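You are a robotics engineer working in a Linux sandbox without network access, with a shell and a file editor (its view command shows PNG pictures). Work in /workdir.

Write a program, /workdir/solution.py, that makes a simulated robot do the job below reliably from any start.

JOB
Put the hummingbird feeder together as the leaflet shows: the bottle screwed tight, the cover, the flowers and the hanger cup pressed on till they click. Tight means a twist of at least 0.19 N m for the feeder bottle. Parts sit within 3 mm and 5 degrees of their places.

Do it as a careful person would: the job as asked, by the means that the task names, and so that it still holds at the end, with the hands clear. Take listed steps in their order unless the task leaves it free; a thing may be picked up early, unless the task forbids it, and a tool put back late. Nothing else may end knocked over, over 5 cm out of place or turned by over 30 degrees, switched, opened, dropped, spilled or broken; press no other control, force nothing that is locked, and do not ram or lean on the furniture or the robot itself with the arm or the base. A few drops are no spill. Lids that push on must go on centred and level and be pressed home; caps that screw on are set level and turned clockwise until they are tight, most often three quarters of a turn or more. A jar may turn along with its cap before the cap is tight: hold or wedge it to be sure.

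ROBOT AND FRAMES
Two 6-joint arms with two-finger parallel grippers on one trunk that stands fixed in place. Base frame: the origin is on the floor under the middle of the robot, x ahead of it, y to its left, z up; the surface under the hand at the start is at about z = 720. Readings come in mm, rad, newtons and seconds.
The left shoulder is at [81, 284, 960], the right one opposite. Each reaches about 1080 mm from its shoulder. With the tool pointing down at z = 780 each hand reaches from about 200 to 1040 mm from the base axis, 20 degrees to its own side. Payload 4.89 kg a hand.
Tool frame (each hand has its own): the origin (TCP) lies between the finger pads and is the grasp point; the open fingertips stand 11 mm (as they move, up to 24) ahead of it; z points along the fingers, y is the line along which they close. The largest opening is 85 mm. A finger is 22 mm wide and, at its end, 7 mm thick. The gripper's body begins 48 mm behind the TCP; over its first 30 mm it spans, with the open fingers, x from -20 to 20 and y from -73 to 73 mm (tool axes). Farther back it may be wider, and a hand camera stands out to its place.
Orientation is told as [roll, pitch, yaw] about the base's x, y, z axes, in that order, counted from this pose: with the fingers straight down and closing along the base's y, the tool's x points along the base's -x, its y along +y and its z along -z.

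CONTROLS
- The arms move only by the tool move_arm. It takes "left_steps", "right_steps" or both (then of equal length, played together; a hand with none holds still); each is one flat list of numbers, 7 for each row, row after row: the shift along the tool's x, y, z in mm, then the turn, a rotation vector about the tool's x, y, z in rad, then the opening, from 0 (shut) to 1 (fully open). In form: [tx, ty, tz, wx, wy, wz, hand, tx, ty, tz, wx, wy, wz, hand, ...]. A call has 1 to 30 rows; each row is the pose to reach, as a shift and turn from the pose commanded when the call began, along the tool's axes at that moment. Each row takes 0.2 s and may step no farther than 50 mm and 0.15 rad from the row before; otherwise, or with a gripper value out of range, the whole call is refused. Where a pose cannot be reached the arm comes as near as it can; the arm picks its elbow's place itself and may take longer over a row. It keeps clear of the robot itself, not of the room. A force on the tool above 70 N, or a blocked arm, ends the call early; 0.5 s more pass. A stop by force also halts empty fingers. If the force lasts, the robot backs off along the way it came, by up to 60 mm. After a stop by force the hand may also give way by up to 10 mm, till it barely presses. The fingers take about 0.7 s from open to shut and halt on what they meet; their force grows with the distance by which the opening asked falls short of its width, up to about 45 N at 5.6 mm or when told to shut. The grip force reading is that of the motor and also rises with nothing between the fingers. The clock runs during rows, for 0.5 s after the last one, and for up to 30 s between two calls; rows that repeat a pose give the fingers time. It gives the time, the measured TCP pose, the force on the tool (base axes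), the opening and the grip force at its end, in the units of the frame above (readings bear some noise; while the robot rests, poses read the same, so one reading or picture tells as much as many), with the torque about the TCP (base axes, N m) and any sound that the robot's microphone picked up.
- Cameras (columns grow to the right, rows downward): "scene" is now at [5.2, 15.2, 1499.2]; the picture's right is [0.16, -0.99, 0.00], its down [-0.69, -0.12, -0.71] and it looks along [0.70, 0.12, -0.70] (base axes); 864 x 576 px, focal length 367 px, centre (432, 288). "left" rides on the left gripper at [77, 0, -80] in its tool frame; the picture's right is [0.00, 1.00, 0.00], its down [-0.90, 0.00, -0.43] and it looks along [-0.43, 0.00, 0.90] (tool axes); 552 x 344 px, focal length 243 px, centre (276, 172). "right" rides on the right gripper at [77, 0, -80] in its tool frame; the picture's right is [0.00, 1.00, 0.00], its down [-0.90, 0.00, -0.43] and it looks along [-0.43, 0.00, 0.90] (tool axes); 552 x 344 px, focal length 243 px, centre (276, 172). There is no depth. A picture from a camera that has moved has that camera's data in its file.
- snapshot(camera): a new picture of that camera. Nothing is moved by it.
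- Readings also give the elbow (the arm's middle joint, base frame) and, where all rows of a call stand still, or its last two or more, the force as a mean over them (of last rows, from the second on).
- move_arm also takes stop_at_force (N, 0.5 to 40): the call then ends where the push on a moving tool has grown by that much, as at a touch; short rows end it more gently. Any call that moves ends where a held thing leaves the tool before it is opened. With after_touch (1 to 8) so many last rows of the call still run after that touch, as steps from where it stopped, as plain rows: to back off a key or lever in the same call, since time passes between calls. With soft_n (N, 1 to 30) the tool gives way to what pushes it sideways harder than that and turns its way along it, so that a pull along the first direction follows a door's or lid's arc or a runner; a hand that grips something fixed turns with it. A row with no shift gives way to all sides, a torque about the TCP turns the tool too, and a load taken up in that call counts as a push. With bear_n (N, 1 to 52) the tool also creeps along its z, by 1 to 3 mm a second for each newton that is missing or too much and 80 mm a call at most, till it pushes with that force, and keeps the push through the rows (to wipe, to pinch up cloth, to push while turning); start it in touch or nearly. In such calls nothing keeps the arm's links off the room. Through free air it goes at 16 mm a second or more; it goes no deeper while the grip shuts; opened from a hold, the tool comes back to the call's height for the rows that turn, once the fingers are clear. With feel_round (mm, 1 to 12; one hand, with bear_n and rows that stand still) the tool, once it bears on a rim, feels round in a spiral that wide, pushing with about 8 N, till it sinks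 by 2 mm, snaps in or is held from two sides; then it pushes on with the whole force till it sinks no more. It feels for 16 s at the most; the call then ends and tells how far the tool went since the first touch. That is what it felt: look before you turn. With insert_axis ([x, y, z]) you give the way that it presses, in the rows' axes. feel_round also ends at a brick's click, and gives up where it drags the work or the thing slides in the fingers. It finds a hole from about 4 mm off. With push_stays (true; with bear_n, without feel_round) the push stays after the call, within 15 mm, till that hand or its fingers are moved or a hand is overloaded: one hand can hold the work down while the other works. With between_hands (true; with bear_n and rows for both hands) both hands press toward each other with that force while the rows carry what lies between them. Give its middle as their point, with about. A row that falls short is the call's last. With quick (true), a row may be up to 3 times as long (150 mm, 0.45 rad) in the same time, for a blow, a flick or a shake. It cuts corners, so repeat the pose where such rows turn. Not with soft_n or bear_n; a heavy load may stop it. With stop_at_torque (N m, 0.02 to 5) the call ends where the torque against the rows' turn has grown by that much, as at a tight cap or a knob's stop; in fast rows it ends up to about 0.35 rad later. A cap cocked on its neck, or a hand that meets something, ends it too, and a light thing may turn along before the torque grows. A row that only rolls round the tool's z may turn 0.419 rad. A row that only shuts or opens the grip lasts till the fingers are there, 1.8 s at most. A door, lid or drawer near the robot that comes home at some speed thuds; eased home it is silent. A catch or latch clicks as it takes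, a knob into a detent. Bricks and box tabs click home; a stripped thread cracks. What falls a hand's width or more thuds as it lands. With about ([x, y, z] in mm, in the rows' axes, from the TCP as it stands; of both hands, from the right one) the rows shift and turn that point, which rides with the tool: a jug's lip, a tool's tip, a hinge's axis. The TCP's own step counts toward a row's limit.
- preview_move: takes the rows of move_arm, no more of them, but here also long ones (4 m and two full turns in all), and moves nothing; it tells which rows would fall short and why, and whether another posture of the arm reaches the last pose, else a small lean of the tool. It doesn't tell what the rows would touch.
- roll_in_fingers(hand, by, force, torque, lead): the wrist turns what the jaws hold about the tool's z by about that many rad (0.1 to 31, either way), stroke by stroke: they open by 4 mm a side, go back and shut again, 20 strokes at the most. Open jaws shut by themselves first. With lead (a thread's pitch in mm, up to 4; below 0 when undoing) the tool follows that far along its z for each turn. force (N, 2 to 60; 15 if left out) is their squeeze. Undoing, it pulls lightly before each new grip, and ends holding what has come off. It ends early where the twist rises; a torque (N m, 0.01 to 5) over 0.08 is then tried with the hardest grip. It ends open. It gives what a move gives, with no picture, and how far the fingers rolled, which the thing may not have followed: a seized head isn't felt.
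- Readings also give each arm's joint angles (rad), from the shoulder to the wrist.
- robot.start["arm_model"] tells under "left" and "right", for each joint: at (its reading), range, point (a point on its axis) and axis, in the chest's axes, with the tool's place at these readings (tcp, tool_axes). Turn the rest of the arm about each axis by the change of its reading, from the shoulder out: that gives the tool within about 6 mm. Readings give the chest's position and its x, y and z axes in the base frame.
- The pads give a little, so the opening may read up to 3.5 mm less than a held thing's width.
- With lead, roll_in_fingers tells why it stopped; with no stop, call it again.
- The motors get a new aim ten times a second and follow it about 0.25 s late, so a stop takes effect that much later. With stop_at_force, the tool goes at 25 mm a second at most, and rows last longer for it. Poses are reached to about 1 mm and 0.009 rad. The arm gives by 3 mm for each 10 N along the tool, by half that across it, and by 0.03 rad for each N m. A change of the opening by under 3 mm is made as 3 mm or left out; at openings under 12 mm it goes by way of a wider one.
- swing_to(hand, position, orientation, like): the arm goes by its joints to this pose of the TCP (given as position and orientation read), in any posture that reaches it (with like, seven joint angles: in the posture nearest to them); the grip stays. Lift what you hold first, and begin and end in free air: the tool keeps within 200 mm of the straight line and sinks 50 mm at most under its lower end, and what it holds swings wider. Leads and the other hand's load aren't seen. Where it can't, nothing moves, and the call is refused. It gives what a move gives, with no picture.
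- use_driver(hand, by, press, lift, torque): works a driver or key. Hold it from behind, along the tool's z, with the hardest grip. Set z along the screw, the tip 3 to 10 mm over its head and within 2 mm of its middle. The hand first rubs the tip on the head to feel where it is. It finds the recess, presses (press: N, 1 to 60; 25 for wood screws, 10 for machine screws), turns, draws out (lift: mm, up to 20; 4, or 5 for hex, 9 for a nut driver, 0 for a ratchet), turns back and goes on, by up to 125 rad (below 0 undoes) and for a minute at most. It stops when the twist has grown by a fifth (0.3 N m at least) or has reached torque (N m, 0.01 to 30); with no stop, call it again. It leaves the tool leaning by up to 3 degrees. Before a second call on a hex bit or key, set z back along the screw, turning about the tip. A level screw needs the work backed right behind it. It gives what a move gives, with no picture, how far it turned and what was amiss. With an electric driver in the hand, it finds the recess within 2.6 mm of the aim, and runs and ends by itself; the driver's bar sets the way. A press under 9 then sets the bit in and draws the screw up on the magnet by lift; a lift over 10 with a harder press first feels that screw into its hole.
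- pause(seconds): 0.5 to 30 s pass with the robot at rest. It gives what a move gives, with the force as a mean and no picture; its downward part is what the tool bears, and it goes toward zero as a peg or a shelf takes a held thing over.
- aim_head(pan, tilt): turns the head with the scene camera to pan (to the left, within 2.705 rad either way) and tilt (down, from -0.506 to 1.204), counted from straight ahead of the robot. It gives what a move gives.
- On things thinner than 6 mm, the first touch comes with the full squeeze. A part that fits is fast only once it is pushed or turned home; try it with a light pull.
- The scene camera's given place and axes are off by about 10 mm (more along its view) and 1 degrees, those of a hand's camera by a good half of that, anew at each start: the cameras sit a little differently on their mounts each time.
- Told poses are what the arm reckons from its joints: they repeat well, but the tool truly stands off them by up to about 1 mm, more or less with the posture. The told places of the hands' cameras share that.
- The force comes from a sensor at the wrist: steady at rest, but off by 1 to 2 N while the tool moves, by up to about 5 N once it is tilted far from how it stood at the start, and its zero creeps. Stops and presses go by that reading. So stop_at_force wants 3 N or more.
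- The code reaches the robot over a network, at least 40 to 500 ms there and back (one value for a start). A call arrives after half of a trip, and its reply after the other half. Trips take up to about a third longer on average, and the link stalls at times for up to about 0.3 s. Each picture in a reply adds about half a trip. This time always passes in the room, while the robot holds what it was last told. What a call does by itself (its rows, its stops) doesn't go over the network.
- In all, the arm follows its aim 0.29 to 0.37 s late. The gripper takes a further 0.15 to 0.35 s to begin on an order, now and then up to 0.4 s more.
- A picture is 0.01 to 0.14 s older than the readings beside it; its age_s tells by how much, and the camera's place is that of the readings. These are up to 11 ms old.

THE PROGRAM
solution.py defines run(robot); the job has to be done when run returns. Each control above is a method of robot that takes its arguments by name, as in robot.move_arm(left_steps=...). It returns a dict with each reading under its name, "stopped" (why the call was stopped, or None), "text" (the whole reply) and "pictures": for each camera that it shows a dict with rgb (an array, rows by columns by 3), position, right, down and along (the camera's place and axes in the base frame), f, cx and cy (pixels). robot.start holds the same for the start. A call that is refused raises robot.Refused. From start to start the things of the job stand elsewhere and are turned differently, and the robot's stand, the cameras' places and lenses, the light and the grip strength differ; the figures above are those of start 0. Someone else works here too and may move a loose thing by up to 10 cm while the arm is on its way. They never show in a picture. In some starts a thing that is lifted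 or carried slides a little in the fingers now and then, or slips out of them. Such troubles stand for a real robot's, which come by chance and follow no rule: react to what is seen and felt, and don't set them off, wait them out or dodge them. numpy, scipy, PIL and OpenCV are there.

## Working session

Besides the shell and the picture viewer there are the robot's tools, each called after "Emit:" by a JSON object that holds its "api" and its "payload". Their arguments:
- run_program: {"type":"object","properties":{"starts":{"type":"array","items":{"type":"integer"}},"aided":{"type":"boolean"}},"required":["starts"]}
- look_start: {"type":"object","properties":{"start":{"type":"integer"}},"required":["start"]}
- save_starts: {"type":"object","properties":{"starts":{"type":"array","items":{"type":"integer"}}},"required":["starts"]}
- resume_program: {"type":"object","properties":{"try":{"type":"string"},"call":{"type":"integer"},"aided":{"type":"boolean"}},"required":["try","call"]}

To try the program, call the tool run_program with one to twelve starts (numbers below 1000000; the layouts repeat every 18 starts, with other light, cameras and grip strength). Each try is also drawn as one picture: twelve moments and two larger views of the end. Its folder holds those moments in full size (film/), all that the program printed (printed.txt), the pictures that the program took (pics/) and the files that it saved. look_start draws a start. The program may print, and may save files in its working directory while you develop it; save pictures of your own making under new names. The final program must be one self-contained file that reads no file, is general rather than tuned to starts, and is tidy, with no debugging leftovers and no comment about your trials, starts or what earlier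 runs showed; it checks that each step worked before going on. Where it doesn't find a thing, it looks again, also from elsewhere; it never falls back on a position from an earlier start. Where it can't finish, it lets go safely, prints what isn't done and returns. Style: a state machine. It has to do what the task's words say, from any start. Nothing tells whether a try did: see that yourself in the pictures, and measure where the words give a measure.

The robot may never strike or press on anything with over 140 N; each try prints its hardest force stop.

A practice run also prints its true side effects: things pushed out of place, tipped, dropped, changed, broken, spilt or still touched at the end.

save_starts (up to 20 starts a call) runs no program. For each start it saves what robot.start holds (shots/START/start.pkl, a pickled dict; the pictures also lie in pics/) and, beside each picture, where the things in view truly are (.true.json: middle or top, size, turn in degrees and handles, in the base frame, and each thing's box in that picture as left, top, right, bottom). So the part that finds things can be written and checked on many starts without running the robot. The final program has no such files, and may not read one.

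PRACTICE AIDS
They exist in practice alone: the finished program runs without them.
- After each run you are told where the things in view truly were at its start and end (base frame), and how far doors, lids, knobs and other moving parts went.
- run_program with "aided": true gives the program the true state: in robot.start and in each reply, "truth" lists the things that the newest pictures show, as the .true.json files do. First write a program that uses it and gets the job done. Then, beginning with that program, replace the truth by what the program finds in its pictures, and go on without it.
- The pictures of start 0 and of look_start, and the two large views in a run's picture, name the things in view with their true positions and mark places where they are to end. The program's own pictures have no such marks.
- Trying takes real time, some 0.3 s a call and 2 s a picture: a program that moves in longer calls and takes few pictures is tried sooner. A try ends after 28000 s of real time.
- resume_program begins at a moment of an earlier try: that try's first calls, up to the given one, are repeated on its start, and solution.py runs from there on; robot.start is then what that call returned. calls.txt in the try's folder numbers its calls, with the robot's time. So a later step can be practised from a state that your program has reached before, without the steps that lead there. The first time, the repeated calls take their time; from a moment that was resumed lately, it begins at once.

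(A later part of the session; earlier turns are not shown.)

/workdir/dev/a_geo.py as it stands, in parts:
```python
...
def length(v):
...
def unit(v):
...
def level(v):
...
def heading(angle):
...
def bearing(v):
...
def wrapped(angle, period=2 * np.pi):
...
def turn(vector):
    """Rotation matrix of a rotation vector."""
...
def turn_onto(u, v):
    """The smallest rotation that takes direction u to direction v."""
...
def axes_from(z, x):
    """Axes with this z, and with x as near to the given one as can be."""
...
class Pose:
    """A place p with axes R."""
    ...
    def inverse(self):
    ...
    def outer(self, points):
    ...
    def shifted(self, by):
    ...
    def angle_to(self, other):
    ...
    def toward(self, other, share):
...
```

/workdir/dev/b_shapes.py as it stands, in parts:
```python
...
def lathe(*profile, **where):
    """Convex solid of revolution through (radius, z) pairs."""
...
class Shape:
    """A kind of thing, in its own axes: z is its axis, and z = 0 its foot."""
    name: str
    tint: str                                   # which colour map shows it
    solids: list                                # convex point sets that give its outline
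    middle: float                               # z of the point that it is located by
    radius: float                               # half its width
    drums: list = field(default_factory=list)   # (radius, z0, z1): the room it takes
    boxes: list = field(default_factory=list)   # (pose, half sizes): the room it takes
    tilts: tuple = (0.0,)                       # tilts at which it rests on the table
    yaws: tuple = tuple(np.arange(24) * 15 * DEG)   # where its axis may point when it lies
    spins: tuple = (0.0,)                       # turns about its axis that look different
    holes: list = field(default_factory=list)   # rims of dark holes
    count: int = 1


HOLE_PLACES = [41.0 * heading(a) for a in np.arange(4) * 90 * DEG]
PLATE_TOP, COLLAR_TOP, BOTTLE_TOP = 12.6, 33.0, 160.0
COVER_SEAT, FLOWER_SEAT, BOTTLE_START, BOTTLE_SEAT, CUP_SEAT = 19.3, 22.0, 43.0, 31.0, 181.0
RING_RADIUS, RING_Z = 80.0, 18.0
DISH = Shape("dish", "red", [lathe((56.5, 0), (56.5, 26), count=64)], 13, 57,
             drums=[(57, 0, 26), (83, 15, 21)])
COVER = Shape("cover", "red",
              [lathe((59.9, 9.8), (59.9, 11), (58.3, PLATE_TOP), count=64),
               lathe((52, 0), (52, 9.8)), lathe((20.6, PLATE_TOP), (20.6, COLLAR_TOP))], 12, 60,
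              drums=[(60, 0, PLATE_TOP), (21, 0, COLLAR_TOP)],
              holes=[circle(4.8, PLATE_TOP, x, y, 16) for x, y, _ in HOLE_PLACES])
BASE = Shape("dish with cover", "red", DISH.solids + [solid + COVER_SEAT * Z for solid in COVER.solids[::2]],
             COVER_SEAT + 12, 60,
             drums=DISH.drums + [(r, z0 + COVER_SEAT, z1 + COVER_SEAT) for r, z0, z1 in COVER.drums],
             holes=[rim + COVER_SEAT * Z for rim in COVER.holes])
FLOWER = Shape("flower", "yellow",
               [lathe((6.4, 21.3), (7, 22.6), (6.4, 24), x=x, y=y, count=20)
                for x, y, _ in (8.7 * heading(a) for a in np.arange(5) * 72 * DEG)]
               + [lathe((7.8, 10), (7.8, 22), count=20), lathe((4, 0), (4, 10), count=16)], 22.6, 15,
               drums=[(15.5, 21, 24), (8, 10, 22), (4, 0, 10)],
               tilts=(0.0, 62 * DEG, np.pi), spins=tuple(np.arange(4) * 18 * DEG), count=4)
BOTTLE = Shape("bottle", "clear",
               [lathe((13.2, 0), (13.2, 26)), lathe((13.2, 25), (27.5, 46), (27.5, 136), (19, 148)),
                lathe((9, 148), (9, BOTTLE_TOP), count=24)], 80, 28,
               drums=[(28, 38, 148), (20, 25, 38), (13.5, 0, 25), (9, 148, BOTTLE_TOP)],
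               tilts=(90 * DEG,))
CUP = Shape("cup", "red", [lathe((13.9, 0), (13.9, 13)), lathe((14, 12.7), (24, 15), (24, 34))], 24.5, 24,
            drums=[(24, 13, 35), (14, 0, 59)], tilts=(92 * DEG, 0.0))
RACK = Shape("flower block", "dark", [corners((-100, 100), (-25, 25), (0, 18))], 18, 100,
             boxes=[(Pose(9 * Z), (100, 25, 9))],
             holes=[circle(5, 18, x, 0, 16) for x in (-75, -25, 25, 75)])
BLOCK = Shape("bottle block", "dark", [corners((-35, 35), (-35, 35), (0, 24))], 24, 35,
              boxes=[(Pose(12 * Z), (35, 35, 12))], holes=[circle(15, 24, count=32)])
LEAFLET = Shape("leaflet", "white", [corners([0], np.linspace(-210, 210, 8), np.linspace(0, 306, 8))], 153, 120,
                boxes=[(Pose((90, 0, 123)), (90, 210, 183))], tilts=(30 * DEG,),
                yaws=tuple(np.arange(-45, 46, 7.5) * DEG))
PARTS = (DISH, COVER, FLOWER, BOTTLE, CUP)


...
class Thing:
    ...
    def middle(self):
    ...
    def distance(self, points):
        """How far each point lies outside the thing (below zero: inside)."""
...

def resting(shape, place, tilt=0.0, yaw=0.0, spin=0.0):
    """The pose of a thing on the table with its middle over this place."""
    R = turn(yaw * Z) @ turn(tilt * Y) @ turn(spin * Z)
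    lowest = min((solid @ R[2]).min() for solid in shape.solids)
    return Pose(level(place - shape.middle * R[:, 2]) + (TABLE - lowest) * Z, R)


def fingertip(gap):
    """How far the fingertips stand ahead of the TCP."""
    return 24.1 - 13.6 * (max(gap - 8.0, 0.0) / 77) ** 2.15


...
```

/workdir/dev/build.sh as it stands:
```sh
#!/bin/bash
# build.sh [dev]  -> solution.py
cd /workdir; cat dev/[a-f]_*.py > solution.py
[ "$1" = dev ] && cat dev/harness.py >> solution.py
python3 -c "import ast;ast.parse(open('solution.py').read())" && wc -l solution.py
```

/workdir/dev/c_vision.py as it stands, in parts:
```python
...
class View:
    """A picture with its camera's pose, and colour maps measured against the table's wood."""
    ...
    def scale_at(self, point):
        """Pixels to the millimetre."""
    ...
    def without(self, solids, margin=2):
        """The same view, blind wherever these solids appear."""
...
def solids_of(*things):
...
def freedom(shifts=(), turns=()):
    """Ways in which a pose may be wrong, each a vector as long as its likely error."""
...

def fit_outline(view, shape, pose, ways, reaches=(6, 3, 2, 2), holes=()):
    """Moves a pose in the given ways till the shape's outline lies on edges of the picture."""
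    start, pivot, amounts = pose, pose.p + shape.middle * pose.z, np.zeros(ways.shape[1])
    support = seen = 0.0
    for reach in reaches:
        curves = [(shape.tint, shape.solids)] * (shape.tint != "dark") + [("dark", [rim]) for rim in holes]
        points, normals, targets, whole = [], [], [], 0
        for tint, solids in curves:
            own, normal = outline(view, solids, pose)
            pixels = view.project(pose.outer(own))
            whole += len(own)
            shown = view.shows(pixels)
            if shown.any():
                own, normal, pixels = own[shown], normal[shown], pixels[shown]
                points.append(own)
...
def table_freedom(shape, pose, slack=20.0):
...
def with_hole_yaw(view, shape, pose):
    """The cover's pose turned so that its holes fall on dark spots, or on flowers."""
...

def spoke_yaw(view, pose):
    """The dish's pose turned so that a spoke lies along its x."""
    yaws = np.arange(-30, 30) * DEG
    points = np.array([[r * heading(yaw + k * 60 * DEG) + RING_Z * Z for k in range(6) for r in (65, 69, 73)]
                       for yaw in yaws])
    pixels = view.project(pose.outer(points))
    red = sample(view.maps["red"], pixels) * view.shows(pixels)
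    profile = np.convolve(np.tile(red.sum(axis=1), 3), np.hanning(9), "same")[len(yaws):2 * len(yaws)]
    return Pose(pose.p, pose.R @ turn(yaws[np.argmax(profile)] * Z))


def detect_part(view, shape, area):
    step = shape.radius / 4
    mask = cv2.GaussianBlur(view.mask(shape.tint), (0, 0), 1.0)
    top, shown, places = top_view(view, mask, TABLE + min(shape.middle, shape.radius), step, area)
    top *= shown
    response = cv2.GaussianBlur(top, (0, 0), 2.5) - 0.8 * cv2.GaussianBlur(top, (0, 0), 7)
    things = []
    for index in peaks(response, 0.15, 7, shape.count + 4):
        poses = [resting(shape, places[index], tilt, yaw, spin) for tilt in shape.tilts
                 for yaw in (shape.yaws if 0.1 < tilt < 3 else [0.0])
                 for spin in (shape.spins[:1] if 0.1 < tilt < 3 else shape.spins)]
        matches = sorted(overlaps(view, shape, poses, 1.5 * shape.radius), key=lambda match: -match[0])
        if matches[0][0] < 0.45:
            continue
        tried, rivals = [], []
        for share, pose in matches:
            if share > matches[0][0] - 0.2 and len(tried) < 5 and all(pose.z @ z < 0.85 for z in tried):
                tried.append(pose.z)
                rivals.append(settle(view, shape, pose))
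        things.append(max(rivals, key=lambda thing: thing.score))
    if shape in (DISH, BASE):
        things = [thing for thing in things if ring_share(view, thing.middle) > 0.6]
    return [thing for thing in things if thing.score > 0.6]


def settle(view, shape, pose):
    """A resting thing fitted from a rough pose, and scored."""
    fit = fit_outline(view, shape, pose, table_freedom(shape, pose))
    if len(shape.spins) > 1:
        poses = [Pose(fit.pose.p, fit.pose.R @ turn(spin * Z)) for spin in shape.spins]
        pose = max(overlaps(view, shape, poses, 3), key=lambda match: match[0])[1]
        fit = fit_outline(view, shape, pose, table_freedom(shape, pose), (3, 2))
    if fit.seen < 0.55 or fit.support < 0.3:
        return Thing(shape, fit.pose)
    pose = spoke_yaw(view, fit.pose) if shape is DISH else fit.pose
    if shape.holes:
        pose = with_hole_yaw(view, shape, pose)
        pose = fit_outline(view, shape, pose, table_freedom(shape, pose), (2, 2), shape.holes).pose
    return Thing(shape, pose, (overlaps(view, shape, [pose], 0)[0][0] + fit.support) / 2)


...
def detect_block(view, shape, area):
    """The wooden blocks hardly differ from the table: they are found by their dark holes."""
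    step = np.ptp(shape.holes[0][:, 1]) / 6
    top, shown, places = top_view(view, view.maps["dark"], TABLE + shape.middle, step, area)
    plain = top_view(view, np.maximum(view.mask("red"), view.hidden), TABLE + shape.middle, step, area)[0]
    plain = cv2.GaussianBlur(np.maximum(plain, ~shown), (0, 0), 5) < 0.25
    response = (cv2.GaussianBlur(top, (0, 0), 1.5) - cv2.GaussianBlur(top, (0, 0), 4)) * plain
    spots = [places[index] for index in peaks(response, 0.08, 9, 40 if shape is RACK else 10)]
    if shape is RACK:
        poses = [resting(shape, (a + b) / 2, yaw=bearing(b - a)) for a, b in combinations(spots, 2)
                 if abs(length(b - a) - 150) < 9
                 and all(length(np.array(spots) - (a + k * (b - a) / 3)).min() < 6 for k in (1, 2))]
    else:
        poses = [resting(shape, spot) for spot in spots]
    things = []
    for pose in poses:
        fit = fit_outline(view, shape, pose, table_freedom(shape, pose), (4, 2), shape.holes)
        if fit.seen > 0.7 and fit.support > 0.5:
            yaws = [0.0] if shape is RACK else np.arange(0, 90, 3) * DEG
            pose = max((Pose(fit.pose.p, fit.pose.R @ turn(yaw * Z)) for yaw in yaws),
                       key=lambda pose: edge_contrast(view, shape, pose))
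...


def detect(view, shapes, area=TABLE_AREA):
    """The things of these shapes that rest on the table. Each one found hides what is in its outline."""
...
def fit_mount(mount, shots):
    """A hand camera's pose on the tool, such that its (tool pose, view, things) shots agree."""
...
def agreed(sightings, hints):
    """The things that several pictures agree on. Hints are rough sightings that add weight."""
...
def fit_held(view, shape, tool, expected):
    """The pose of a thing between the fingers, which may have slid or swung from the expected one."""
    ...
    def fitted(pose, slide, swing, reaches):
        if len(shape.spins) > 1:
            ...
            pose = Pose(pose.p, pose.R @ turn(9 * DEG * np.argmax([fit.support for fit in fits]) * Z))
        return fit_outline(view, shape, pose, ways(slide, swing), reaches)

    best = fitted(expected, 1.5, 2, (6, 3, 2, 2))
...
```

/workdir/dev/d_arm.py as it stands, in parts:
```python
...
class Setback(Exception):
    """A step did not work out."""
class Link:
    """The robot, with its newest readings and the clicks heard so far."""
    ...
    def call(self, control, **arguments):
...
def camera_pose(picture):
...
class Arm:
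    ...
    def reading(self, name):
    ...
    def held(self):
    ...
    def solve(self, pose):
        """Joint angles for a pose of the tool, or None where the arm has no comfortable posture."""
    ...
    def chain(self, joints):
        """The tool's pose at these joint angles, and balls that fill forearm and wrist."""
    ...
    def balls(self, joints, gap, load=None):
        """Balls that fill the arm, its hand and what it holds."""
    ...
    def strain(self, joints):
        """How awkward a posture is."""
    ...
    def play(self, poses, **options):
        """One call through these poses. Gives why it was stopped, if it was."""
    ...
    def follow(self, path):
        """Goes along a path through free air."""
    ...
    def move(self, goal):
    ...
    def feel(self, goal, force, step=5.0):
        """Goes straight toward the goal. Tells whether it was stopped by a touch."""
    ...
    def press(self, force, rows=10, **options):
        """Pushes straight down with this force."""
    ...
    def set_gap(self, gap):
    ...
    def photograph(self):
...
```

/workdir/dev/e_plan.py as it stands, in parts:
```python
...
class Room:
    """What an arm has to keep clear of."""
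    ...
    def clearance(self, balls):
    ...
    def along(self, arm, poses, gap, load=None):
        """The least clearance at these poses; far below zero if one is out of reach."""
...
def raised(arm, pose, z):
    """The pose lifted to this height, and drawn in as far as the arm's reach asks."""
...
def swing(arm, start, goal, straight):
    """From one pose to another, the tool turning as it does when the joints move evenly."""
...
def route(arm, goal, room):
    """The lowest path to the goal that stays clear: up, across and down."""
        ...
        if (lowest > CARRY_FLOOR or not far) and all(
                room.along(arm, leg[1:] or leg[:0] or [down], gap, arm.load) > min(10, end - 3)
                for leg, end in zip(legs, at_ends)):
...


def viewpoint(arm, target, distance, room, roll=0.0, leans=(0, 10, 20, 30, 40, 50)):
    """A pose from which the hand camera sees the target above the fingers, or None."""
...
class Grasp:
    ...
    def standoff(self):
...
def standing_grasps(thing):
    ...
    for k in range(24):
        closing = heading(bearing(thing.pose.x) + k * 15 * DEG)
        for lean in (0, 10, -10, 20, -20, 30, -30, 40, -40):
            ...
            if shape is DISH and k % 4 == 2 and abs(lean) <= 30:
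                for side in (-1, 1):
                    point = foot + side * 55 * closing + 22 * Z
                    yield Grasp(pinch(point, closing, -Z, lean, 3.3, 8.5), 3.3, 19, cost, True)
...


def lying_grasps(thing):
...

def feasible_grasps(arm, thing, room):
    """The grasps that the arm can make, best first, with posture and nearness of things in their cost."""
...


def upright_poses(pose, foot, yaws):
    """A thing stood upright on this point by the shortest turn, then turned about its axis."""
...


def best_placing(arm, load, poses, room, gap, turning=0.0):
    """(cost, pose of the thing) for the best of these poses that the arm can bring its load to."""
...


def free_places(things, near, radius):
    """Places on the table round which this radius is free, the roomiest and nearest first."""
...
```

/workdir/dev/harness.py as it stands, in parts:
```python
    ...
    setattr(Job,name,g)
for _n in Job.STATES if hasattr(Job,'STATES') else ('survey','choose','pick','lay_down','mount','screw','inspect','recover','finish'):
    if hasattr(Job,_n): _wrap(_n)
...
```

```bash
cd /workdir; grep -h -o "\['[^]]*heard[^]]*\]" runs/0*/printed.txt | sort | uniq -c | head -5
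python3 - <<'E'
p='dev/e_plan.py'; s=open(p).read()
a=s.index('def feasible_grasps'); b=s.index('def upright_poses')
s=s[:a]+'''def best_grasp(arm, thing, room, follow_up, turning=0.0):
    """The cheapest grasp that the arm can make, or None. follow_up(grasp) is the cost of what comes after."""
    candidates = []
    for grasp in lying_grasps(thing) if 0.3 < thing.tilt < 2.8 else standing_grasps(thing):
        joints = arm.solve(grasp.pose)
        if joints is not None:
            grasp.cost += arm.strain(joints) + 25 * (not grasp.direct) + turning * arm.pose.angle_to(grasp.pose)
            candidates.append(grasp)
    best = None
    for grasp in sorted(candidates, key=lambda grasp: grasp.cost):
        limit = best.cost if best else np.inf
        if grasp.cost > limit - 2:
            break
        clear = room.along(arm, [grasp.pose], grasp.opening)
        if clear > 2.5:
            clear = min(clear, room.along(arm, [grasp.pose], grasp.width),
                        room.along(arm, [grasp.pose.toward(grasp.standoff, k) for k in (0.2, 0.5, 1)], grasp.opening))
        if clear > 2.5 and grasp.cost + 60 / clear < limit:
            grasp.cost += 60 / clear + follow_up(grasp)
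            if grasp.cost < limit:
                best = grasp
    return best


'''+s[b:]
a=s.index('def best_placing'); b=s.index('def free_places')
s=s[:a]+'''def lying_poses(arm, load, place):
    """Poses in which a held thing can be left at this place, handy for the next grasp."""
    shape, axis = load.shape, load.pose.z
    tilts = {BOTTLE: (90,), CUP: (90,), FLOWER: (62, 90)}.get(shape, (0,))
    if shape is FLOWER and axis[2] < -0.93:
        tilts = (0,)
    poses = []
    for tilt, aside, drop in product(np.array(tilts) * DEG, np.arange(-75, 76, 25) * DEG, (0, 3, 6)):
        up = np.cos(tilt) * axis + np.sin(tilt) * unit(axis * axis[2] - Z)
        R = turn_onto(up, Z) @ load.pose.R
        R = turn((bearing(arm.base - place) + aside - bearing(R[:, 2] if tilt else R[:, 0])) * Z) @ R
        poses.append(on_table(shape, place, R).shifted(drop * Z))
    return poses


def best_placing(arm, load, poses, room, gap, turning=0.0):
    """The cost and the best of these poses of a held thing; an endless cost if none will do."""
    best, options = (np.inf, None), []
    for pose in poses:
        tool = pose @ load.pose.inverse()
        joints = arm.solve(tool)
        if joints is not None and tool.z[2] < -0.5 and arm.solve(tool.shifted(45 * Z)) is not None:
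            options.append((arm.strain(joints) + turning * arm.pose.angle_to(tool) + pose.p[2] - poses[0].p[2],
                            joints, pose))
    for cost, joints, pose in sorted(options, key=lambda option: option[0]):
        if cost < best[0] - 0.2:
            clear = room.clearance(arm.balls(joints, gap))
            if clear > 0.7 and cost + 12 / clear < best[0]:
                best = cost + 12 / clear, pose
    return best


'''+s[b:]
s=s.replace("""        closing = heading(bearing(thing.pose.x) + k * 15 * DEG)""","""        closing = heading(k * 15 * DEG + (bearing(thing.pose.x) if shape is DISH else 0))""")
s=s.replace("""                for side in (-1, 1):
                    point = foot + side * 55 * closing + 22 * Z""","""                for side in (-1, 1):
                    point = foot + side * 55 * closing + 22 * Z""")
s=s.replace("room.along(arm, leg[1:] or leg[:0] or [down], gap, arm.load)","room.along(arm, leg, gap, arm.load)")
open(p,'w').write(s)
p='dev/b_shapes.py'; s=open(p).read()
a=s.index('def resting'); b=s.index('def fingertip')
s=s[:a]+'''def on_table(shape, place, R):
    """The pose of a thing with these axes that touches the table, its middle over this place."""
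    lowest = min((solid @ R[2]).min() for solid in shape.solids)
    return Pose(level(place - shape.middle * R[:, 2]) + (TABLE - lowest) * Z, R)


def resting(shape, place, tilt=0.0, yaw=0.0, spin=0.0):
    return on_table(shape, place, turn(yaw * Z) @ turn(tilt * Y) @ turn(spin * Z))


'''+s[b:]
s=s.replace("    count: int = 1","    rings: list = field(default_factory=list)   # thin parts whose outer edge shows from near by\n    count: int = 1")
s=s.replace("drums=[(57, 0, 26), (83, 15, 21)])","drums=[(57, 0, 26), (83, 15, 21)],\n             rings=[lathe(*((RING_RADIUS + 2.4 * np.cos(a), RING_Z + 2.4 * np.sin(a)) for a in (-1, -0.5, 0, 0.5, 1)),\n                          count=64)])")
s=s.replace("for rim in COVER.holes])","for rim in COVER.holes], rings=DISH.rings)")
s=s.replace("PARTS = (DISH, COVER, FLOWER, BOTTLE, CUP)\n","LOOSE = (COVER, CUP, BOTTLE, FLOWER, RACK, BLOCK)\n")
open(p,'w').write(s)
p='dev/c_vision.py'; s=open(p).read()
s=s.replace('''reaches=(6, 3, 2, 2), holes=()):
    """Moves a pose in the given ways till the shape's outline lies on edges of the picture."""''','''reaches=(6, 3, 2, 2), details=False):
    """Moves a pose in the given ways till the shape's outline lies on edges of the picture."""
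    curves = [] if shape.tint == "dark" else [(shape.tint, shape.solids)]
    if details:
        curves += [("dark", [rim]) for rim in shape.holes]
        curves += [(shape.tint, [ring]) for ring in shape.rings if view.scale_at(pose.p) > 0.7]''')
s=s.replace("""        curves = [(shape.tint, shape.solids)] * (shape.tint != "dark") + [("dark", [rim]) for rim in holes]\n""","")
s=s.replace("(4, 2), shape.holes)","(4, 2), True)")
a=s.index("    pose = spoke_yaw(view, fit.pose) if"); b=s.index("    return Thing(shape, pose, (overlaps")
s=s[:a]+"    pose = with_details(view, shape, fit.pose).pose if shape.holes or shape.rings else fit.pose\n"+s[b:]
s=s.replace('''def detect_part(''','''def with_details(view, shape, pose):
    """The dish or the cover fitted closely, with its turn from the spokes or holes."""
    pose = (with_hole_yaw if shape.holes else with_spoke_yaw)(view, shape, pose)
    return fit_outline(view, shape, pose, table_freedom(shape, pose), (2, 2), True)


def detect_part(''')
s=s.replace("def spoke_yaw(view, pose):","def with_spoke_yaw(view, shape, pose):")
s=s.replace("[thing for thing in things if thing.score > 0.6]","[thing for thing in things if thing.score > (0.5 if shape is LEAFLET else 0.6)]")
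s=s.replace("""        return fit_outline(view, shape, pose, ways(slide, swing), reaches)
""","""        fit = fit_outline(view, shape, pose, ways(slide, swing), reaches)
        if shape.holes:
            fit.pose = fit_outline(view, shape, with_hole_yaw(view, shape, fit.pose), ways(slide, swing), (2, 2),
                                   True).pose
        return fit
""")
open(p,'w').write(s)
E
cat > dev/f_job.py <<'E'
# ------------------------------------------------------------------------------------- the job

@dataclass
class Fitting:
    """How a part goes onto the feeder. Heights are those of its foot over the dish's foot."""
    missed: float       # where it is stopped if it is not over its opening
    entered: float      # where it is stopped inside its opening
    seated: float       # where it ends
    play: float         # how far off it may be
    forces: tuple       # pushes to try till it clicks


FITTINGS = {COVER: Fitting(26.0, 22.8, COVER_SEAT, 2.5, (42, 52)),
            FLOWER: Fitting(COVER_SEAT + PLATE_TOP, 23.3, FLOWER_SEAT, 0.9, (20, 30, 42)),
            BOTTLE: Fitting(COVER_SEAT + COLLAR_TOP, BOTTLE_START, BOTTLE_START, 1.8, ()),
            CUP: Fitting(188.0, 182.0, CUP_SEAT, 1.8, (28, 38, 48))}
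NUDGES = ((0, 0), (0, 0), (1, 0), (-1, 0), (0, 1), (0, -1))
SURVEY_SHOTS = ((670, 330, 0), (900, 330, 0), (830, 140, -80), (720, 100, 165), (780, 140, 80))
WORK_PLACE = np.array([560.0, 60.0, TABLE])
THREAD_PITCH, TIGHT_TORQUE = 4.0, 0.34
MOST_SETBACKS = 24


def around(point, reach):
    return tuple((max(c - reach, low), min(c + reach, high)) for c, (low, high) in zip(point, TABLE_AREA))


class Job:
    """The state machine. Each state does one step, checks it, and gives the next state."""

    def __init__(self, robot):
        self.link = Link(robot)
        self.arms = [Arm(self.link, name) for name in ("left", "right")]
        self.things = []        # all that stands or lies on the table, but the feeder
        self.feeder = None      # the dish, later the dish with its cover
        self.mounted = []       # flowers, bottle and cup, in the feeder's axes
        self.dish_placed = self.tight = False
        self.arm = self.part = self.grasp = None
        self.setbacks = 0

    def run(self):
        state = self.survey
        while state:
            try:
                state = state()
            except Setback as setback:
                print(f"{state.__name__}: {setback}")
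                self.setbacks += 1
                state = self.recover if self.setbacks <= MOST_SETBACKS else self.finish

    # ---- what is known

    def count(self, shape):
        if shape is COVER:
            return int(self.feeder is not None and self.feeder.shape is BASE)
        return sum(thing.shape is shape for thing in self.mounted)

    def assembly(self):
        if self.feeder is None:
            return []
        return [self.feeder] + [Thing(thing.shape, self.feeder.pose @ thing.pose) for thing in self.mounted]

    def loose_shapes(self):
        return [shape for shape in LOOSE if self.count(shape) < shape.count]

    def other(self, arm):
        return self.arms[arm is self.arms[0]]

    def room(self, arm, *ignored):
        other = self.other(arm)
        return Room([thing for thing in self.things + self.assembly() if thing not in ignored],
                    other.balls(other.joints, other.gap, other.load))

    def unfinished(self):
        steps = [("the cover is not on", self.count(COVER)),
                 (f"{4 - self.count(FLOWER)} flowers are not in", self.count(FLOWER) == 4),
                 ("the bottle is not screwed tight", self.tight),
                 ("the hanger cup is not on", self.count(CUP))]
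        return [text for text, done in steps if not done]

    def openings(self, shape):
        """Where the foot of the next part of this shape may end, in the feeder's axes."""
        taken = [level(thing.pose.p) for thing in self.mounted if thing.shape is shape]
        places = [place for place in (HOLE_PLACES if shape is FLOWER else [np.zeros(3)])
                  if all(length(place - other) > 10 for other in taken)]
        return [place + FITTINGS[shape].seated * Z for place in places]

    def mounting(self, arm, load, gap, turning=0.0):
        """The cost and the best pose in which this arm can bring a held part to its seat."""
        if load.shape is COVER:
            yaws = bearing(self.feeder.pose.x) + (45 + 30 * np.arange(12)) * DEG
        else:
            yaws = np.arange(24) * 15 * DEG
        poses = [pose for place in self.openings(load.shape)
                 for pose in upright_poses(load.pose, self.feeder.pose.outer(place), yaws)]
        return best_placing(arm, load, poses, self.room(arm, self.part), gap, turning)

    def laying(self, arm, load, gap):
        """The cost and the best pose in which this arm can put a held part on the table."""
        room = self.room(arm, self.part)
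        if load.shape is DISH:
            places = free_places(room.things, WORK_PLACE, 90)
        else:
            places = free_places(room.things, np.array([680.0, 60 + 200 * arm.side, TABLE]), 45 + load.shape.middle)
        for place in places[:12:3]:
            poses = (upright_poses(load.pose, place, np.arange(18) * 20 * DEG) if load.shape is DISH
                     else lying_poses(arm, load, place))
            cost, pose = best_placing(arm, load, poses, room, gap)
            if pose is not None:
                return cost, pose
        return np.inf, None

    def plan_grasp(self, arm, turning=0.0):
        def follow_up(grasp):
            load = Thing(self.part.shape, grasp.pose.inverse() @ self.part.pose)
            mounts = grasp.direct and self.part.shape is not DISH
            return (self.mounting if mounts else self.laying)(arm, load, grasp.width + 8)[0]

        return best_grasp(arm, self.part, self.room(arm, self.part), follow_up, turning)

    # ---- moving and looking

    def travel(self, arm, goal, *ignored):
        if goal is None:
            raise Setback(f"the {arm.name} arm can't get there")
        if length(goal.p - arm.pose.p) > 0.3 or arm.pose.angle_to(goal) > 0.003:
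            arm.follow(route(arm, goal, self.room(arm, *ignored)))

    def park(self, arm):
        goal = Pose((450, 600 * arm.side, 1080), turn(0.3 * arm.side * Z) @ DOWN)
        if length(goal.p - arm.pose.p) > 20:
            self.travel(arm, goal)

    def let_go(self, arm, gap):
        """Opens the fingers and draws the hand back."""
        arm.set_gap(gap)
        arm.load = None
        arm.move(raised(arm, arm.pose.shifted(-30 * arm.pose.z), 0))
        arm.move(raised(arm, arm.pose, arm.pose.p[2] + 45))

    def without_known(self, view):
        """The view without the leaflet, whose drawings look like the parts."""
        return view.without(solids_of(*[thing for thing in self.things if thing.shape is LEAFLET]), 3)

    def track_feeder(self, view):
        """Follows small moves of the feeder. Tells whether it is where it was, or near by."""
        feeder, *parts = self.assembly()
        ways = freedom([10 * X, 10 * Y])
        clear = view.without(solids_of(*parts), 3)
        reach = int(np.clip(6 * view.scale_at(feeder.middle), 4, 12))
        fit = fit_outline(clear, feeder.shape, feeder.pose, ways, (reach, 4, 2))
        if fit.seen > 0.25 and fit.support > 0.35:
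            fit = with_details(clear, feeder.shape, fit.pose)
        elif self.count(BOTTLE):
            bottle = next(part for part in parts if part.shape is BOTTLE)
            fit = fit_outline(view, BOTTLE, bottle.pose, freedom([2 * X, 2 * Y]), (reach, 4, 2, 2))
            fit.pose = feeder.pose.shifted(fit.pose.p - bottle.pose.p)
        if fit.seen > 0.25 and fit.support > 0.45:
            self.feeder.pose = fit.pose
        return fit.seen > 0.25 and fit.support > 0.45

    def move_feeder(self, pose):
        """Takes a new pose of the feeder, counting its holes so that the flowers stay where they show."""
        old = bearing(self.feeder.pose.x)
        period = (90 if self.feeder.shape is BASE else 60) * DEG
        self.feeder.pose = Pose(pose.p, turn((old + wrapped(bearing(pose.x) - old, period)) * Z))

    def find_feeder(self, arm):
        """Looks for the feeder from high above."""
        self.park(self.other(arm))
        for roll in (0, 90 * DEG, -90 * DEG):
            self.travel(arm, viewpoint(arm, level(self.feeder.middle) + TABLE * Z, 400, self.room(arm), roll))
            view = self.without_known(arm.view(*arm.photograph())[1])
            found = detect(view, [self.feeder.shape], around(self.feeder.middle, 220))
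            if found:
                return self.move_feeder(found[0].pose)
        self.things = [thing for thing in self.things if thing.shape is LEAFLET]
        raise Setback("the feeder is not where it was")

    def look_for_part(self, arm, reach):
        """Brings the part and its neighbours up to date. Tells whether the part was seen."""
        view, part = self.without_known(arm.view(*arm.photograph())[1]), self.part
        if part is not self.feeder:
            view = view.without(solids_of(*self.assembly()), 3)
        shapes = [DISH] * (part is self.feeder) + self.loose_shapes()
        found = [thing for thing in detect(view, shapes, around(part.middle, reach))
                 if thing.score > 0.66 or length(thing.middle - part.middle) < 15]
        for known in self.things:
            same = [thing for thing in found if thing.shape is known.shape and known is not part
                    and length(level(thing.middle - known.middle)) < (20 if known.shape is FLOWER else 140)]
            if same:
                found.remove(same[0])
                known.pose = same[0].pose
        found = [thing for thing in found if thing.shape is part.shape]
        if found:
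            part.pose = min(found, key=lambda thing: length(thing.middle - part.middle)).pose
        return bool(found)

    def check_load(self, arm):
        if abs(arm.gap - self.grasp.width + 1) > (2.2 if arm.load.shape is DISH else 8):
            name, arm.load = arm.load.shape.name, None
            raise Setback(f"the {name} is not between the fingers")

    def look_at_load(self, arm):
        """Measures how the part sits between the fingers. Gives the view without it."""
        picture, tool, gap = arm.photograph()
        self.check_load(arm)
        plain, view = arm.view(picture, tool, gap)
        shape = arm.load.shape
        fit = fit_held(plain if shape in (FLOWER, CUP) else view, shape, tool, arm.held.pose)
        if fit.support > 0.5:
            arm.load = Thing(shape, tool.inverse() @ fit.pose)
        return view.without(solids_of(arm.held), 3)

    # ---- states

    def survey(self):
        """Looks over the whole table, from the head and with both hands."""
        for arm in self.arms:
            self.park(arm)
        self.link.call("aim_head", pan=0.1, tilt=0.8)
        picture = self.link.call("snapshot", camera="scene")["pictures"]["scene"]
        shapes = [self.feeder.shape if self.feeder else DISH] + self.loose_shapes()
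        hints = detect(View(picture, camera_pose(picture)), [LEAFLET] + shapes)
        self.things = ([thing for thing in self.things if thing.shape is LEAFLET]
                       or [thing for thing in hints if thing.shape is LEAFLET])
        sightings = []
        for arm in self.arms:
            arm.set_gap(FULL_GAP)
            shots = []
            for x, y, roll in SURVEY_SHOTS:
                target = np.array([x + 15 * (self.setbacks % 3), 90 + arm.side * y, TABLE])
                pose = viewpoint(arm, target, 440, self.room(arm), roll * DEG * arm.side)
                if pose is not None:
                    self.travel(arm, pose)
                    shots.append(arm.photograph())
            self.park(arm)
            sightings += self.read_survey(arm, shots, shapes)
        things = agreed(sightings, [hint for hint in hints if hint.shape is not LEAFLET])
        feeders = [thing for thing in things if thing.shape is shapes[0]]
        if not feeders:
            raise Setback("the dish is not to be seen")
        if self.feeder:
            self.move_feeder(feeders[0].pose)
        self.feeder = self.feeder or feeders[0]
        for shape in shapes[1:]:
            loose = [thing for thing in things if thing.shape is shape and self.feeder.distance(thing.middle[None]) > 0]
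            self.things += loose[:shape.count - self.count(shape)]
        shape = self.next_shape()
        if shape not in (None, DISH) and all(thing.shape is not shape for thing in self.things):
            raise Setback(f"no {shape.name} is to be seen")
        return self.choose

    def read_survey(self, arm, shots, shapes):
        """The things in a hand's pictures. The first time, they calibrate its camera."""
        def sighted():
            views = [arm.view(*shot)[1] for shot in shots]
            for leaflet in self.things if arm.calibrated else ():
                fits = [fit_outline(view, LEAFLET, leaflet.pose, table_freedom(LEAFLET, leaflet.pose, 40),
                                    (24, 12, 5, 2)) for view in views]
                best = max(fits, key=lambda fit: fit.support * min(fit.seen, 0.3))
                if best.support > 0.6 and best.seen > 0.15:
                    leaflet.pose = best.pose
            return [(shot[1], view, detect(self.without_known(view), shapes)) for shot, view in zip(shots, views)]

        first = not arm.calibrated
        found = sighted()
        if first:
            arm.mount, pairs = fit_mount(arm.mount, found)
            arm.calibrated = pairs >= 8
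            found = sighted()
            arm.mount = fit_mount(arm.mount, found)[0]
        return [thing for _, _, things in found for thing in things]

    def next_shape(self):
        if not self.dish_placed:
            return DISH
        return next((shape for shape in (COVER, FLOWER, BOTTLE, CUP) if self.count(shape) < shape.count), None)

    def choose(self):
        """Decides on the next step in the leaflet's order, and on the part and the hand for it."""
        if self.feeder is None:
            return self.survey
        if self.count(BOTTLE) and not self.tight:
            return self.screw
        shape = self.next_shape()
        if shape is None:
            return self.inspect
        parts = [thing for thing in self.things + [self.feeder] if thing.shape is shape]
        if not parts:
            return self.survey
        plans = []
        for self.part, arm in product(parts, self.arms):
            grasp = self.plan_grasp(arm) if arm.calibrated and arm.side * (self.part.middle[1] - 60) > -260 else None
            if grasp:
                plans.append((grasp.cost + 2 * (arm is not self.arm), self.part, arm, grasp))
        if not plans:
            self.things = [thing for thing in self.things if thing not in parts]
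            raise Setback(f"no hand can take the {shape.name}")
        _, self.part, self.arm, self.grasp = min(plans, key=lambda plan: plan[0])
        self.park(self.other(self.arm))
        return self.approach

    def approach(self):
        """Brings the hand over the part and looks again, till what it sees bears out the grasp."""
        arm = self.arm
        for _ in range(4):
            arm.opening = max(self.grasp.opening, 62)
            self.travel(arm, self.grasp.standoff)
            before = self.part.middle
            if not self.look_for_part(arm, 130):
                arm.opening = FULL_GAP
                self.travel(arm, viewpoint(arm, level(before) + TABLE * Z, 380, self.room(arm)))
                if not self.look_for_part(arm, 200):
                    self.things = [thing for thing in self.things if thing is not self.part]
                    self.dish_lost()
                    raise Setback(f"the {self.part.shape.name} is not where it was")
                return self.choose
            self.grasp = self.plan_grasp(arm, turning=6)
            if self.grasp is None:
                return self.choose
            if length(self.grasp.standoff.p - arm.pose.p) < 25 and arm.pose.angle_to(self.grasp.pose) < 0.3:
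                return self.pick
        raise Setback(f"the {self.part.shape.name} does not stay in place")

    def dish_lost(self):
        if self.part is self.feeder:
            self.feeder = None

    def pick(self):
        arm, grasp, part = self.arm, self.grasp, self.part
        arm.opening = grasp.opening
        arm.move(grasp.standoff)
        arm.move(grasp.standoff.toward(grasp.pose, 0.3))
        for _ in range(2):
            if not arm.feel(grasp.pose, 7) or length(arm.pose.p - grasp.pose.p) < 1.5:
                break
        else:
            raise Setback(f"the fingers met something on the way to the {part.shape.name}")
        arm.set_gap(0)
        pose = arm.pose.inverse() @ part.pose
        off_centre = (grasp.pose.inverse() @ part.pose).p[1] - pose.p[1]
        arm.load = Thing(part.shape, pose.shifted(off_centre * Y))
        self.check_load(arm)
        self.things = [thing for thing in self.things if thing is not part]
        arm.move(raised(arm, arm.pose, arm.pose.p[2] + 12))
        arm.move(grasp.standoff)
        if part is self.feeder:
            self.check_load(arm)
            return self.lay_down
        self.look_at_load(arm)
        return self.mount if grasp.direct else self.lay_down

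    def lay_down(self):
        """Puts the held thing on a free place: the dish for the work, a part for a better grasp."""
        arm = self.arm
        shape, gap = arm.load.shape, self.grasp.opening
        pose = self.laying(arm, arm.load, gap)[1]
        if pose is None:
            raise Setback(f"there is no place for the {shape.name}")
        tool = pose @ arm.load.pose.inverse()
        self.travel(arm, tool.shifted(35 * Z), self.part)
        self.check_load(arm)
        arm.feel(tool.shifted((-3 if shape is DISH else -0.5) * Z), 5)
        thing = Thing(shape, on_table(shape, arm.held.middle, pose.R))
        self.let_go(arm, gap)
        if shape is DISH:
            self.feeder, self.dish_placed = thing, True
        else:
            self.things.append(thing)
        return self.choose

    def line_up(self, arm, place, yaw, nudge):
        """Brings the held part over its opening, by what the hand camera shows of both."""
        fitting, shape = FITTINGS[arm.load.shape], arm.load.shape

        def tool_at(height):
            foot = self.feeder.pose.outer(level(place) + height * Z) + nudge
            return upright_poses(arm.held.pose, foot, [yaw])[0] @ arm.load.pose.inverse()

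        height = fitting.missed + 24
        for _ in range(6):
            goal = tool_at(height)
            if shape is COVER:
                sides = [goal.shifted(50 * Z + side * 135 * unit(level(goal.y))) for side in (-1, 1)]
                goal = max(sides, key=lambda pose: min(self.room(arm).along(arm, [pose], arm.gap, arm.load), 30)
                           - 0.01 * length(pose.p - arm.pose.p))
            self.travel(arm, goal)
            if not self.track_feeder(self.look_at_load(arm)):
                self.find_feeder(self.other(arm))
                self.park(self.other(arm))
                height = fitting.missed + 24
            elif shape is COVER:
                self.travel(arm, tool_at(fitting.missed + 24))
                return tool_at
            elif height < fitting.missed + 24 and length(tool_at(height).p - arm.pose.p) < 2.5:
                return tool_at
            else:
                height = fitting.missed + 9
        raise Setback(f"the {shape.name} could not be lined up")

    def mount(self):
        """Brings the held part into its opening and presses it till it clicks."""
        arm = self.arm
        shape, fitting = arm.load.shape, FITTINGS[arm.load.shape]
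        pose = self.mounting(arm, arm.load, self.grasp.width + 8, turning=0.5)[1]
        if pose is None:
            raise Setback(f"the {shape.name} can't be brought to its place from this grasp")
        place = min(self.openings(shape), key=lambda place: length(self.feeder.pose.outer(place) - pose.p))
        yaw, clicks = bearing(pose.x), self.link.clicks

        def height():
            return arm.held.pose.p[2] - TABLE

        for dx, dy in NUDGES:
            ahead = unit(level((pose @ arm.load.pose.inverse()).x))
            tool_at = self.line_up(arm, place, yaw, fitting.play * (dx * ahead + dy * np.cross(Z, ahead)))
            arm.move(tool_at(fitting.missed + 4))
            inside = (fitting.missed + fitting.entered) / 2
            for force in (4, 6) if shape is FLOWER else (5, 9, 12):
                if height() > fitting.entered + 1.5:
                    arm.feel(tool_at(fitting.entered - 5), force, 2.0)
            self.check_load(arm)
            if height() < inside + 3 * (shape is COVER):
                for force in fitting.forces:
                    if self.link.clicks == clicks:
                        arm.press(force)
                if self.link.clicks > clicks or shape is BOTTLE:
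                    break
            arm.move(tool_at(fitting.missed + 12))
        else:
            raise Setback(f"the {shape.name} did not go in")
        R = turn(bearing(arm.held.pose.x) * Z)
        self.let_go(arm, self.grasp.width + (10 if shape is FLOWER else 18))
        if shape is COVER:
            self.feeder = Thing(BASE, Pose(self.feeder.pose.p, R))
        else:
            self.mounted.append(Thing(shape, Pose(place, self.feeder.pose.R.T @ R)))
        print(f"the {shape.name} is {'in the collar' if shape is BOTTLE else 'on: it clicked'}")
        return self.choose

    def over_bottle(self, arm, height, wrist):
        """The hand pointing down over the bottle, with its last joint at this angle (clockwise less)."""
        joints = arm.solve(Pose(self.feeder.pose.p + height * Z, DOWN))
        if joints is None:
            return None
        return arm.chain(np.append(joints[:5], wrist * arm.side))[0]

    def measure_bottle(self, arm):
        """Looks down on the standing bottle and takes its height."""
        bottle = next(thing for thing in self.mounted if thing.shape is BOTTLE)
        arm.opening = FULL_GAP
        for attempt, wrist in enumerate((0.0, 1.5, -1.5)):
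            self.travel(arm, self.over_bottle(arm, BOTTLE_START + BOTTLE_TOP + 60, wrist))
            view = arm.view(*arm.photograph())[1]
            if self.track_feeder(view):
                fits = [fit_outline(view, BOTTLE, self.feeder.pose @ Pose(z * Z), freedom([X, Y, 5 * Z]))
                        for z in (BOTTLE_SEAT, BOTTLE_START, COVER_SEAT + COLLAR_TOP)]
                fit = max(fits, key=lambda fit: fit.support)
                if fit.support > 0.45:
                    bottle.pose = Pose((fit.pose.p[2] - TABLE) * Z)
                    return bottle.pose.p[2]
            elif attempt == 0:
                self.find_feeder(arm)
        self.mounted.remove(bottle)
        self.tight = False
        raise Setback("the bottle does not stand in the collar")

    def holding_pose(self, holder, turner):
        """The pose in which shut fingertips press on the cover between two flowers."""
        sweep = [turner.solve(self.over_bottle(turner, BOTTLE_SEAT + 124, wrist)) for wrist in np.linspace(-2.4, 2.4, 9)]
        room = Room(self.room(holder).things, np.vstack([turner.balls(joints, 72) for joints in sweep]))
        options = []
        for k, lean, aside in product(range(4), (40, 34, 46), (0, -15, 15)):
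            outward = heading(bearing(self.feeder.pose.x) + (45 + 90 * k) * DEG)
            R = axes_from(-turn(aside * DEG * Z) @ outward * np.sin(lean * DEG) - Z * np.cos(lean * DEG), -Z)
            pose = Pose(self.feeder.pose.p + 51 * outward + (COVER_SEAT + PLATE_TOP) * Z - R @ (11, 0, 24), R)
            clear = room.along(holder, [pose.shifted(12 * Z), pose.shifted(25 * Z - 50 * pose.z)], 0)
            if clear > 3:
                options.append((holder.strain(holder.solve(pose.shifted(12 * Z))) + 40 / clear + abs(aside) / 5
                                + abs(lean - 40) / 5, pose))
        return min(options, key=lambda option: option[0], default=(np.inf, None))

    def screw(self):
        """One hand holds the cover down while the other turns the bottle till the twist says tight."""
        pairs = [(turner, self.other(turner)) for turner in self.arms
                 if self.over_bottle(turner, BOTTLE_START + BOTTLE_TOP + 60, 0) is not None]
        if not pairs:
            raise Setback("no hand reaches over the bottle")
        turner, holder = min(pairs, key=lambda pair: self.holding_pose(pair[1], pair[0])[0] + (pair[0] is not self.arm))
        self.park(holder)
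        height = self.measure_bottle(turner)
        pose = self.holding_pose(holder, turner)[1]
        if pose is None:
            raise Setback("no hand can hold the cover")
        holder.opening = 0
        self.travel(holder, pose.shifted(25 * Z - 50 * pose.z))
        holder.move(pose.shifted(10 * Z))
        holder.feel(pose.shifted(-6 * Z), 5, 2.0)
        if abs(holder.pose.p[2] - pose.p[2]) > 4:
            raise Setback("the holding hand did not meet the cover")
        holder.press(18, push_stays=True)
        self.track_feeder(turner.view(*turner.photograph())[1])
        torque, turned = self.turn_bottle(turner, height)
        turner.move(turner.pose.shifted(90 * Z))
        holder.move(pose.shifted(10 * Z))
        holder.move(pose.shifted(25 * Z - 50 * pose.z))
        self.park(holder)
        height = self.measure_bottle(turner)
        print(f"the bottle took {turned / 2 / np.pi:.1f} turns and {torque:.2f} N m; "
              f"it stands {height - BOTTLE_SEAT:+.1f} mm off its seat")
        if torque < TIGHT_TORQUE or height > BOTTLE_SEAT + 4:
            raise Setback("the bottle is not tight")
        self.tight, self.arm = True, turner
        next(thing for thing in self.mounted if thing.shape is BOTTLE).pose = Pose(BOTTLE_SEAT * Z)
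        return self.choose

    def turn_bottle(self, arm, height):
        """Turns clockwise, stroke by stroke, going down with the thread. Gives the last twist and the angle."""
        def screwed(angle):
            sink = min(THREAD_PITCH * angle / 2 / np.pi, max(height - BOTTLE_SEAT + 1, 0))
            return arm.pose.turned(turn(-angle * Z), arm.pose.p).shifted(-sink * Z)

        def wrist():
            return arm.joints[5] * arm.side

        turned, twist = 0.0, 0.0
        arm.opening = 72
        arm.follow(swing(arm, arm.pose, self.over_bottle(arm, arm.pose.p[2] - TABLE, 2.3), True))
        if arm.feel(self.over_bottle(arm, height + 124, 2.3), 8):
            raise Setback("the fingers met the bottle's top")
        while turned < 28:
            zero = arm.reading("torque")[2]
            arm.set_gap(0)
            if abs(arm.gap - 54) > 6:
                raise Setback("the bottle is not between the fingers")
            begin, sunk = wrist(), arm.pose.p[2]
            if twist < 0.1:
                arm.play([screwed(angle) for angle in np.arange(1, 31) * 0.14], stop_at_torque=0.1)
                twist = abs(arm.reading("torque")[2] - zero)
            while twist < TIGHT_TORQUE and wrist() > -2.6 and (twist > 0.1 or wrist() > -1.7):
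                arm.play([screwed(0.12 if twist < 0.1 else 0.04 if twist < 0.26 else 0.015)] * 3)
                twist = max(abs(arm.reading("torque")[2] - zero), 0.0)
            turned += begin - wrist()
            height -= sunk - arm.pose.p[2]
            arm.set_gap(72)
            if twist >= TIGHT_TORQUE:
                break
            arm.follow(swing(arm, arm.pose, self.over_bottle(arm, height + 124, 2.3), True))
        return twist, turned

    def inspect(self):
        """A last look at the feeder: every part has to show at its place."""
        arm = self.arm
        arm.opening = FULL_GAP
        self.travel(arm, viewpoint(arm, self.feeder.pose.p + 110 * Z, 330, self.room(arm), leans=(20, 30, 10, 0)))
        view = arm.view(*arm.photograph())[1]
        self.track_feeder(view)
        return self.finish

    def recover(self):
        """After a setback: frees the hands, and goes on from what is known."""
        for arm in self.arms:
            if arm.load is None and arm.pose.p[2] < 1000:
                arm.set_gap(arm.gap + 12 if 8 < arm.gap < 60 and arm.opening == 0 else arm.gap)
                arm.move(raised(arm, arm.pose.shifted(-25 * arm.pose.z), arm.pose.p[2] + 60))
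        if self.arm and self.arm.load:
            self.check_load(self.arm)
            return self.lay_down
        return self.choose

    def finish(self):
        """Puts down what is still held, takes the hands away, and tells what is not done."""
        for arm in self.arms:
            try:
                if arm.load:
                    arm.feel(arm.pose.shifted((TABLE - arm.pose.p[2]) * Z), 5)
                    self.let_go(arm, arm.gap + 15)
                self.park(arm)
            except Setback as setback:
                print(f"finish: {setback}")
        print("not done: " + "; ".join(self.unfinished()) if self.unfinished() else "the feeder is put together")


def run(robot):
    Job(robot).run()
E
sed -i "s/'choose','pick'/'choose','approach','pick'/" dev/harness.py; dev/build.sh dev
```

```text
      4 ['heard: snap']
1750 solution.py
```

```bash
cd /workdir; wc -l dev/*.py; python3 -m pyflakes solution.py 2>&1 | head
```

```text
  105 dev/a_geo.py
  129 dev/b_shapes.py
   89 dev/base0.py
  460 dev/c_vision.py
  180 dev/d_arm.py
  217 dev/e_plan.py
  586 dev/f_job.py
   73 dev/harness.py
   71 dev/vis0.py
 1910 total
python3.13: No module named pyflakes
```

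Emit:
{"api": "run_program", "payload": {"starts": [20], "aided": true}}

```text
start 20: the program ran to its end; ended at 1984 s after 745 calls; force stops 0; side effects: none; picture: runs/017_start20/film.png
truly, at the start (base frame, mm): feeder dish middle [791.0, 122.0, 733.0], turned -118.0 degrees; feeder cover middle [582.0, 233.0, 736.0], turned 150.0 degrees; feeder flower middle [627.0, 14.0, 732.0], turned -56.0 degrees; feeder flower middle [912.0, -231.0, 732.0], turned -18.0 degrees; feeder flower middle [763.0, -250.0, 732.0], turned -86.0 degrees; feeder flower middle [613.0, -238.0, 732.0], turned -41.0 degrees; feeder bottle middle [833.0, -338.0, 748.0], turned 65.0 degrees; hanger cup middle [796.0, 435.0, 744.0], turned -42.0 degrees; flower block middle [675.0, -165.0, 729.0], turned -90.0 degrees
truly, at the end (base frame, mm): feeder dish middle [762.0, 97.0, 733.0], turned -142.0 degrees; feeder cover middle [762.0, 97.0, 756.0], turned 160.0 degrees; feeder flower middle [627.0, 14.0, 732.0], turned -56.0 degrees; feeder flower middle [912.0, -231.0, 732.0], turned -18.0 degrees; feeder flower middle [763.0, -250.0, 732.0], turned -86.0 degrees; feeder flower middle [613.0, -238.0, 732.0], turned -41.0 degrees; feeder bottle middle [833.0, -338.0, 748.0], turned 65.0 degrees; hanger cup middle [796.0, 435.0, 744.0], turned -42.0 degrees
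mount: the left arm fell short (None)
survey: no cover is to be seen
survey: no cover is to be seen
survey: no cover is to be seen
survey: no cover is to be seen
survey: no cover is to be seen
survey: no cover is to be seen
survey: no cover is to be seen
survey: no cover is to be seen
survey: no cover is to be seen
survey: no cover is to be seen
survey: no cover is to be seen
survey: no cover is to be seen
survey: no cover is to be seen
survey: no cover is to be seen
survey: no cover is to be seen
survey: no cover is to be seen
survey: no cover is to be seen
survey: no cover is to be seen
survey: no cover is to be seen
survey: no cover is to be seen
survey: no cover is to be seen
survey: no cover is to be seen
survey: no cover is to be seen
survey: no cover is to be seen
not done: the cover is not on; 4 flowers are not in; the bottle is not screwed tight; the hanger cup is not on
```

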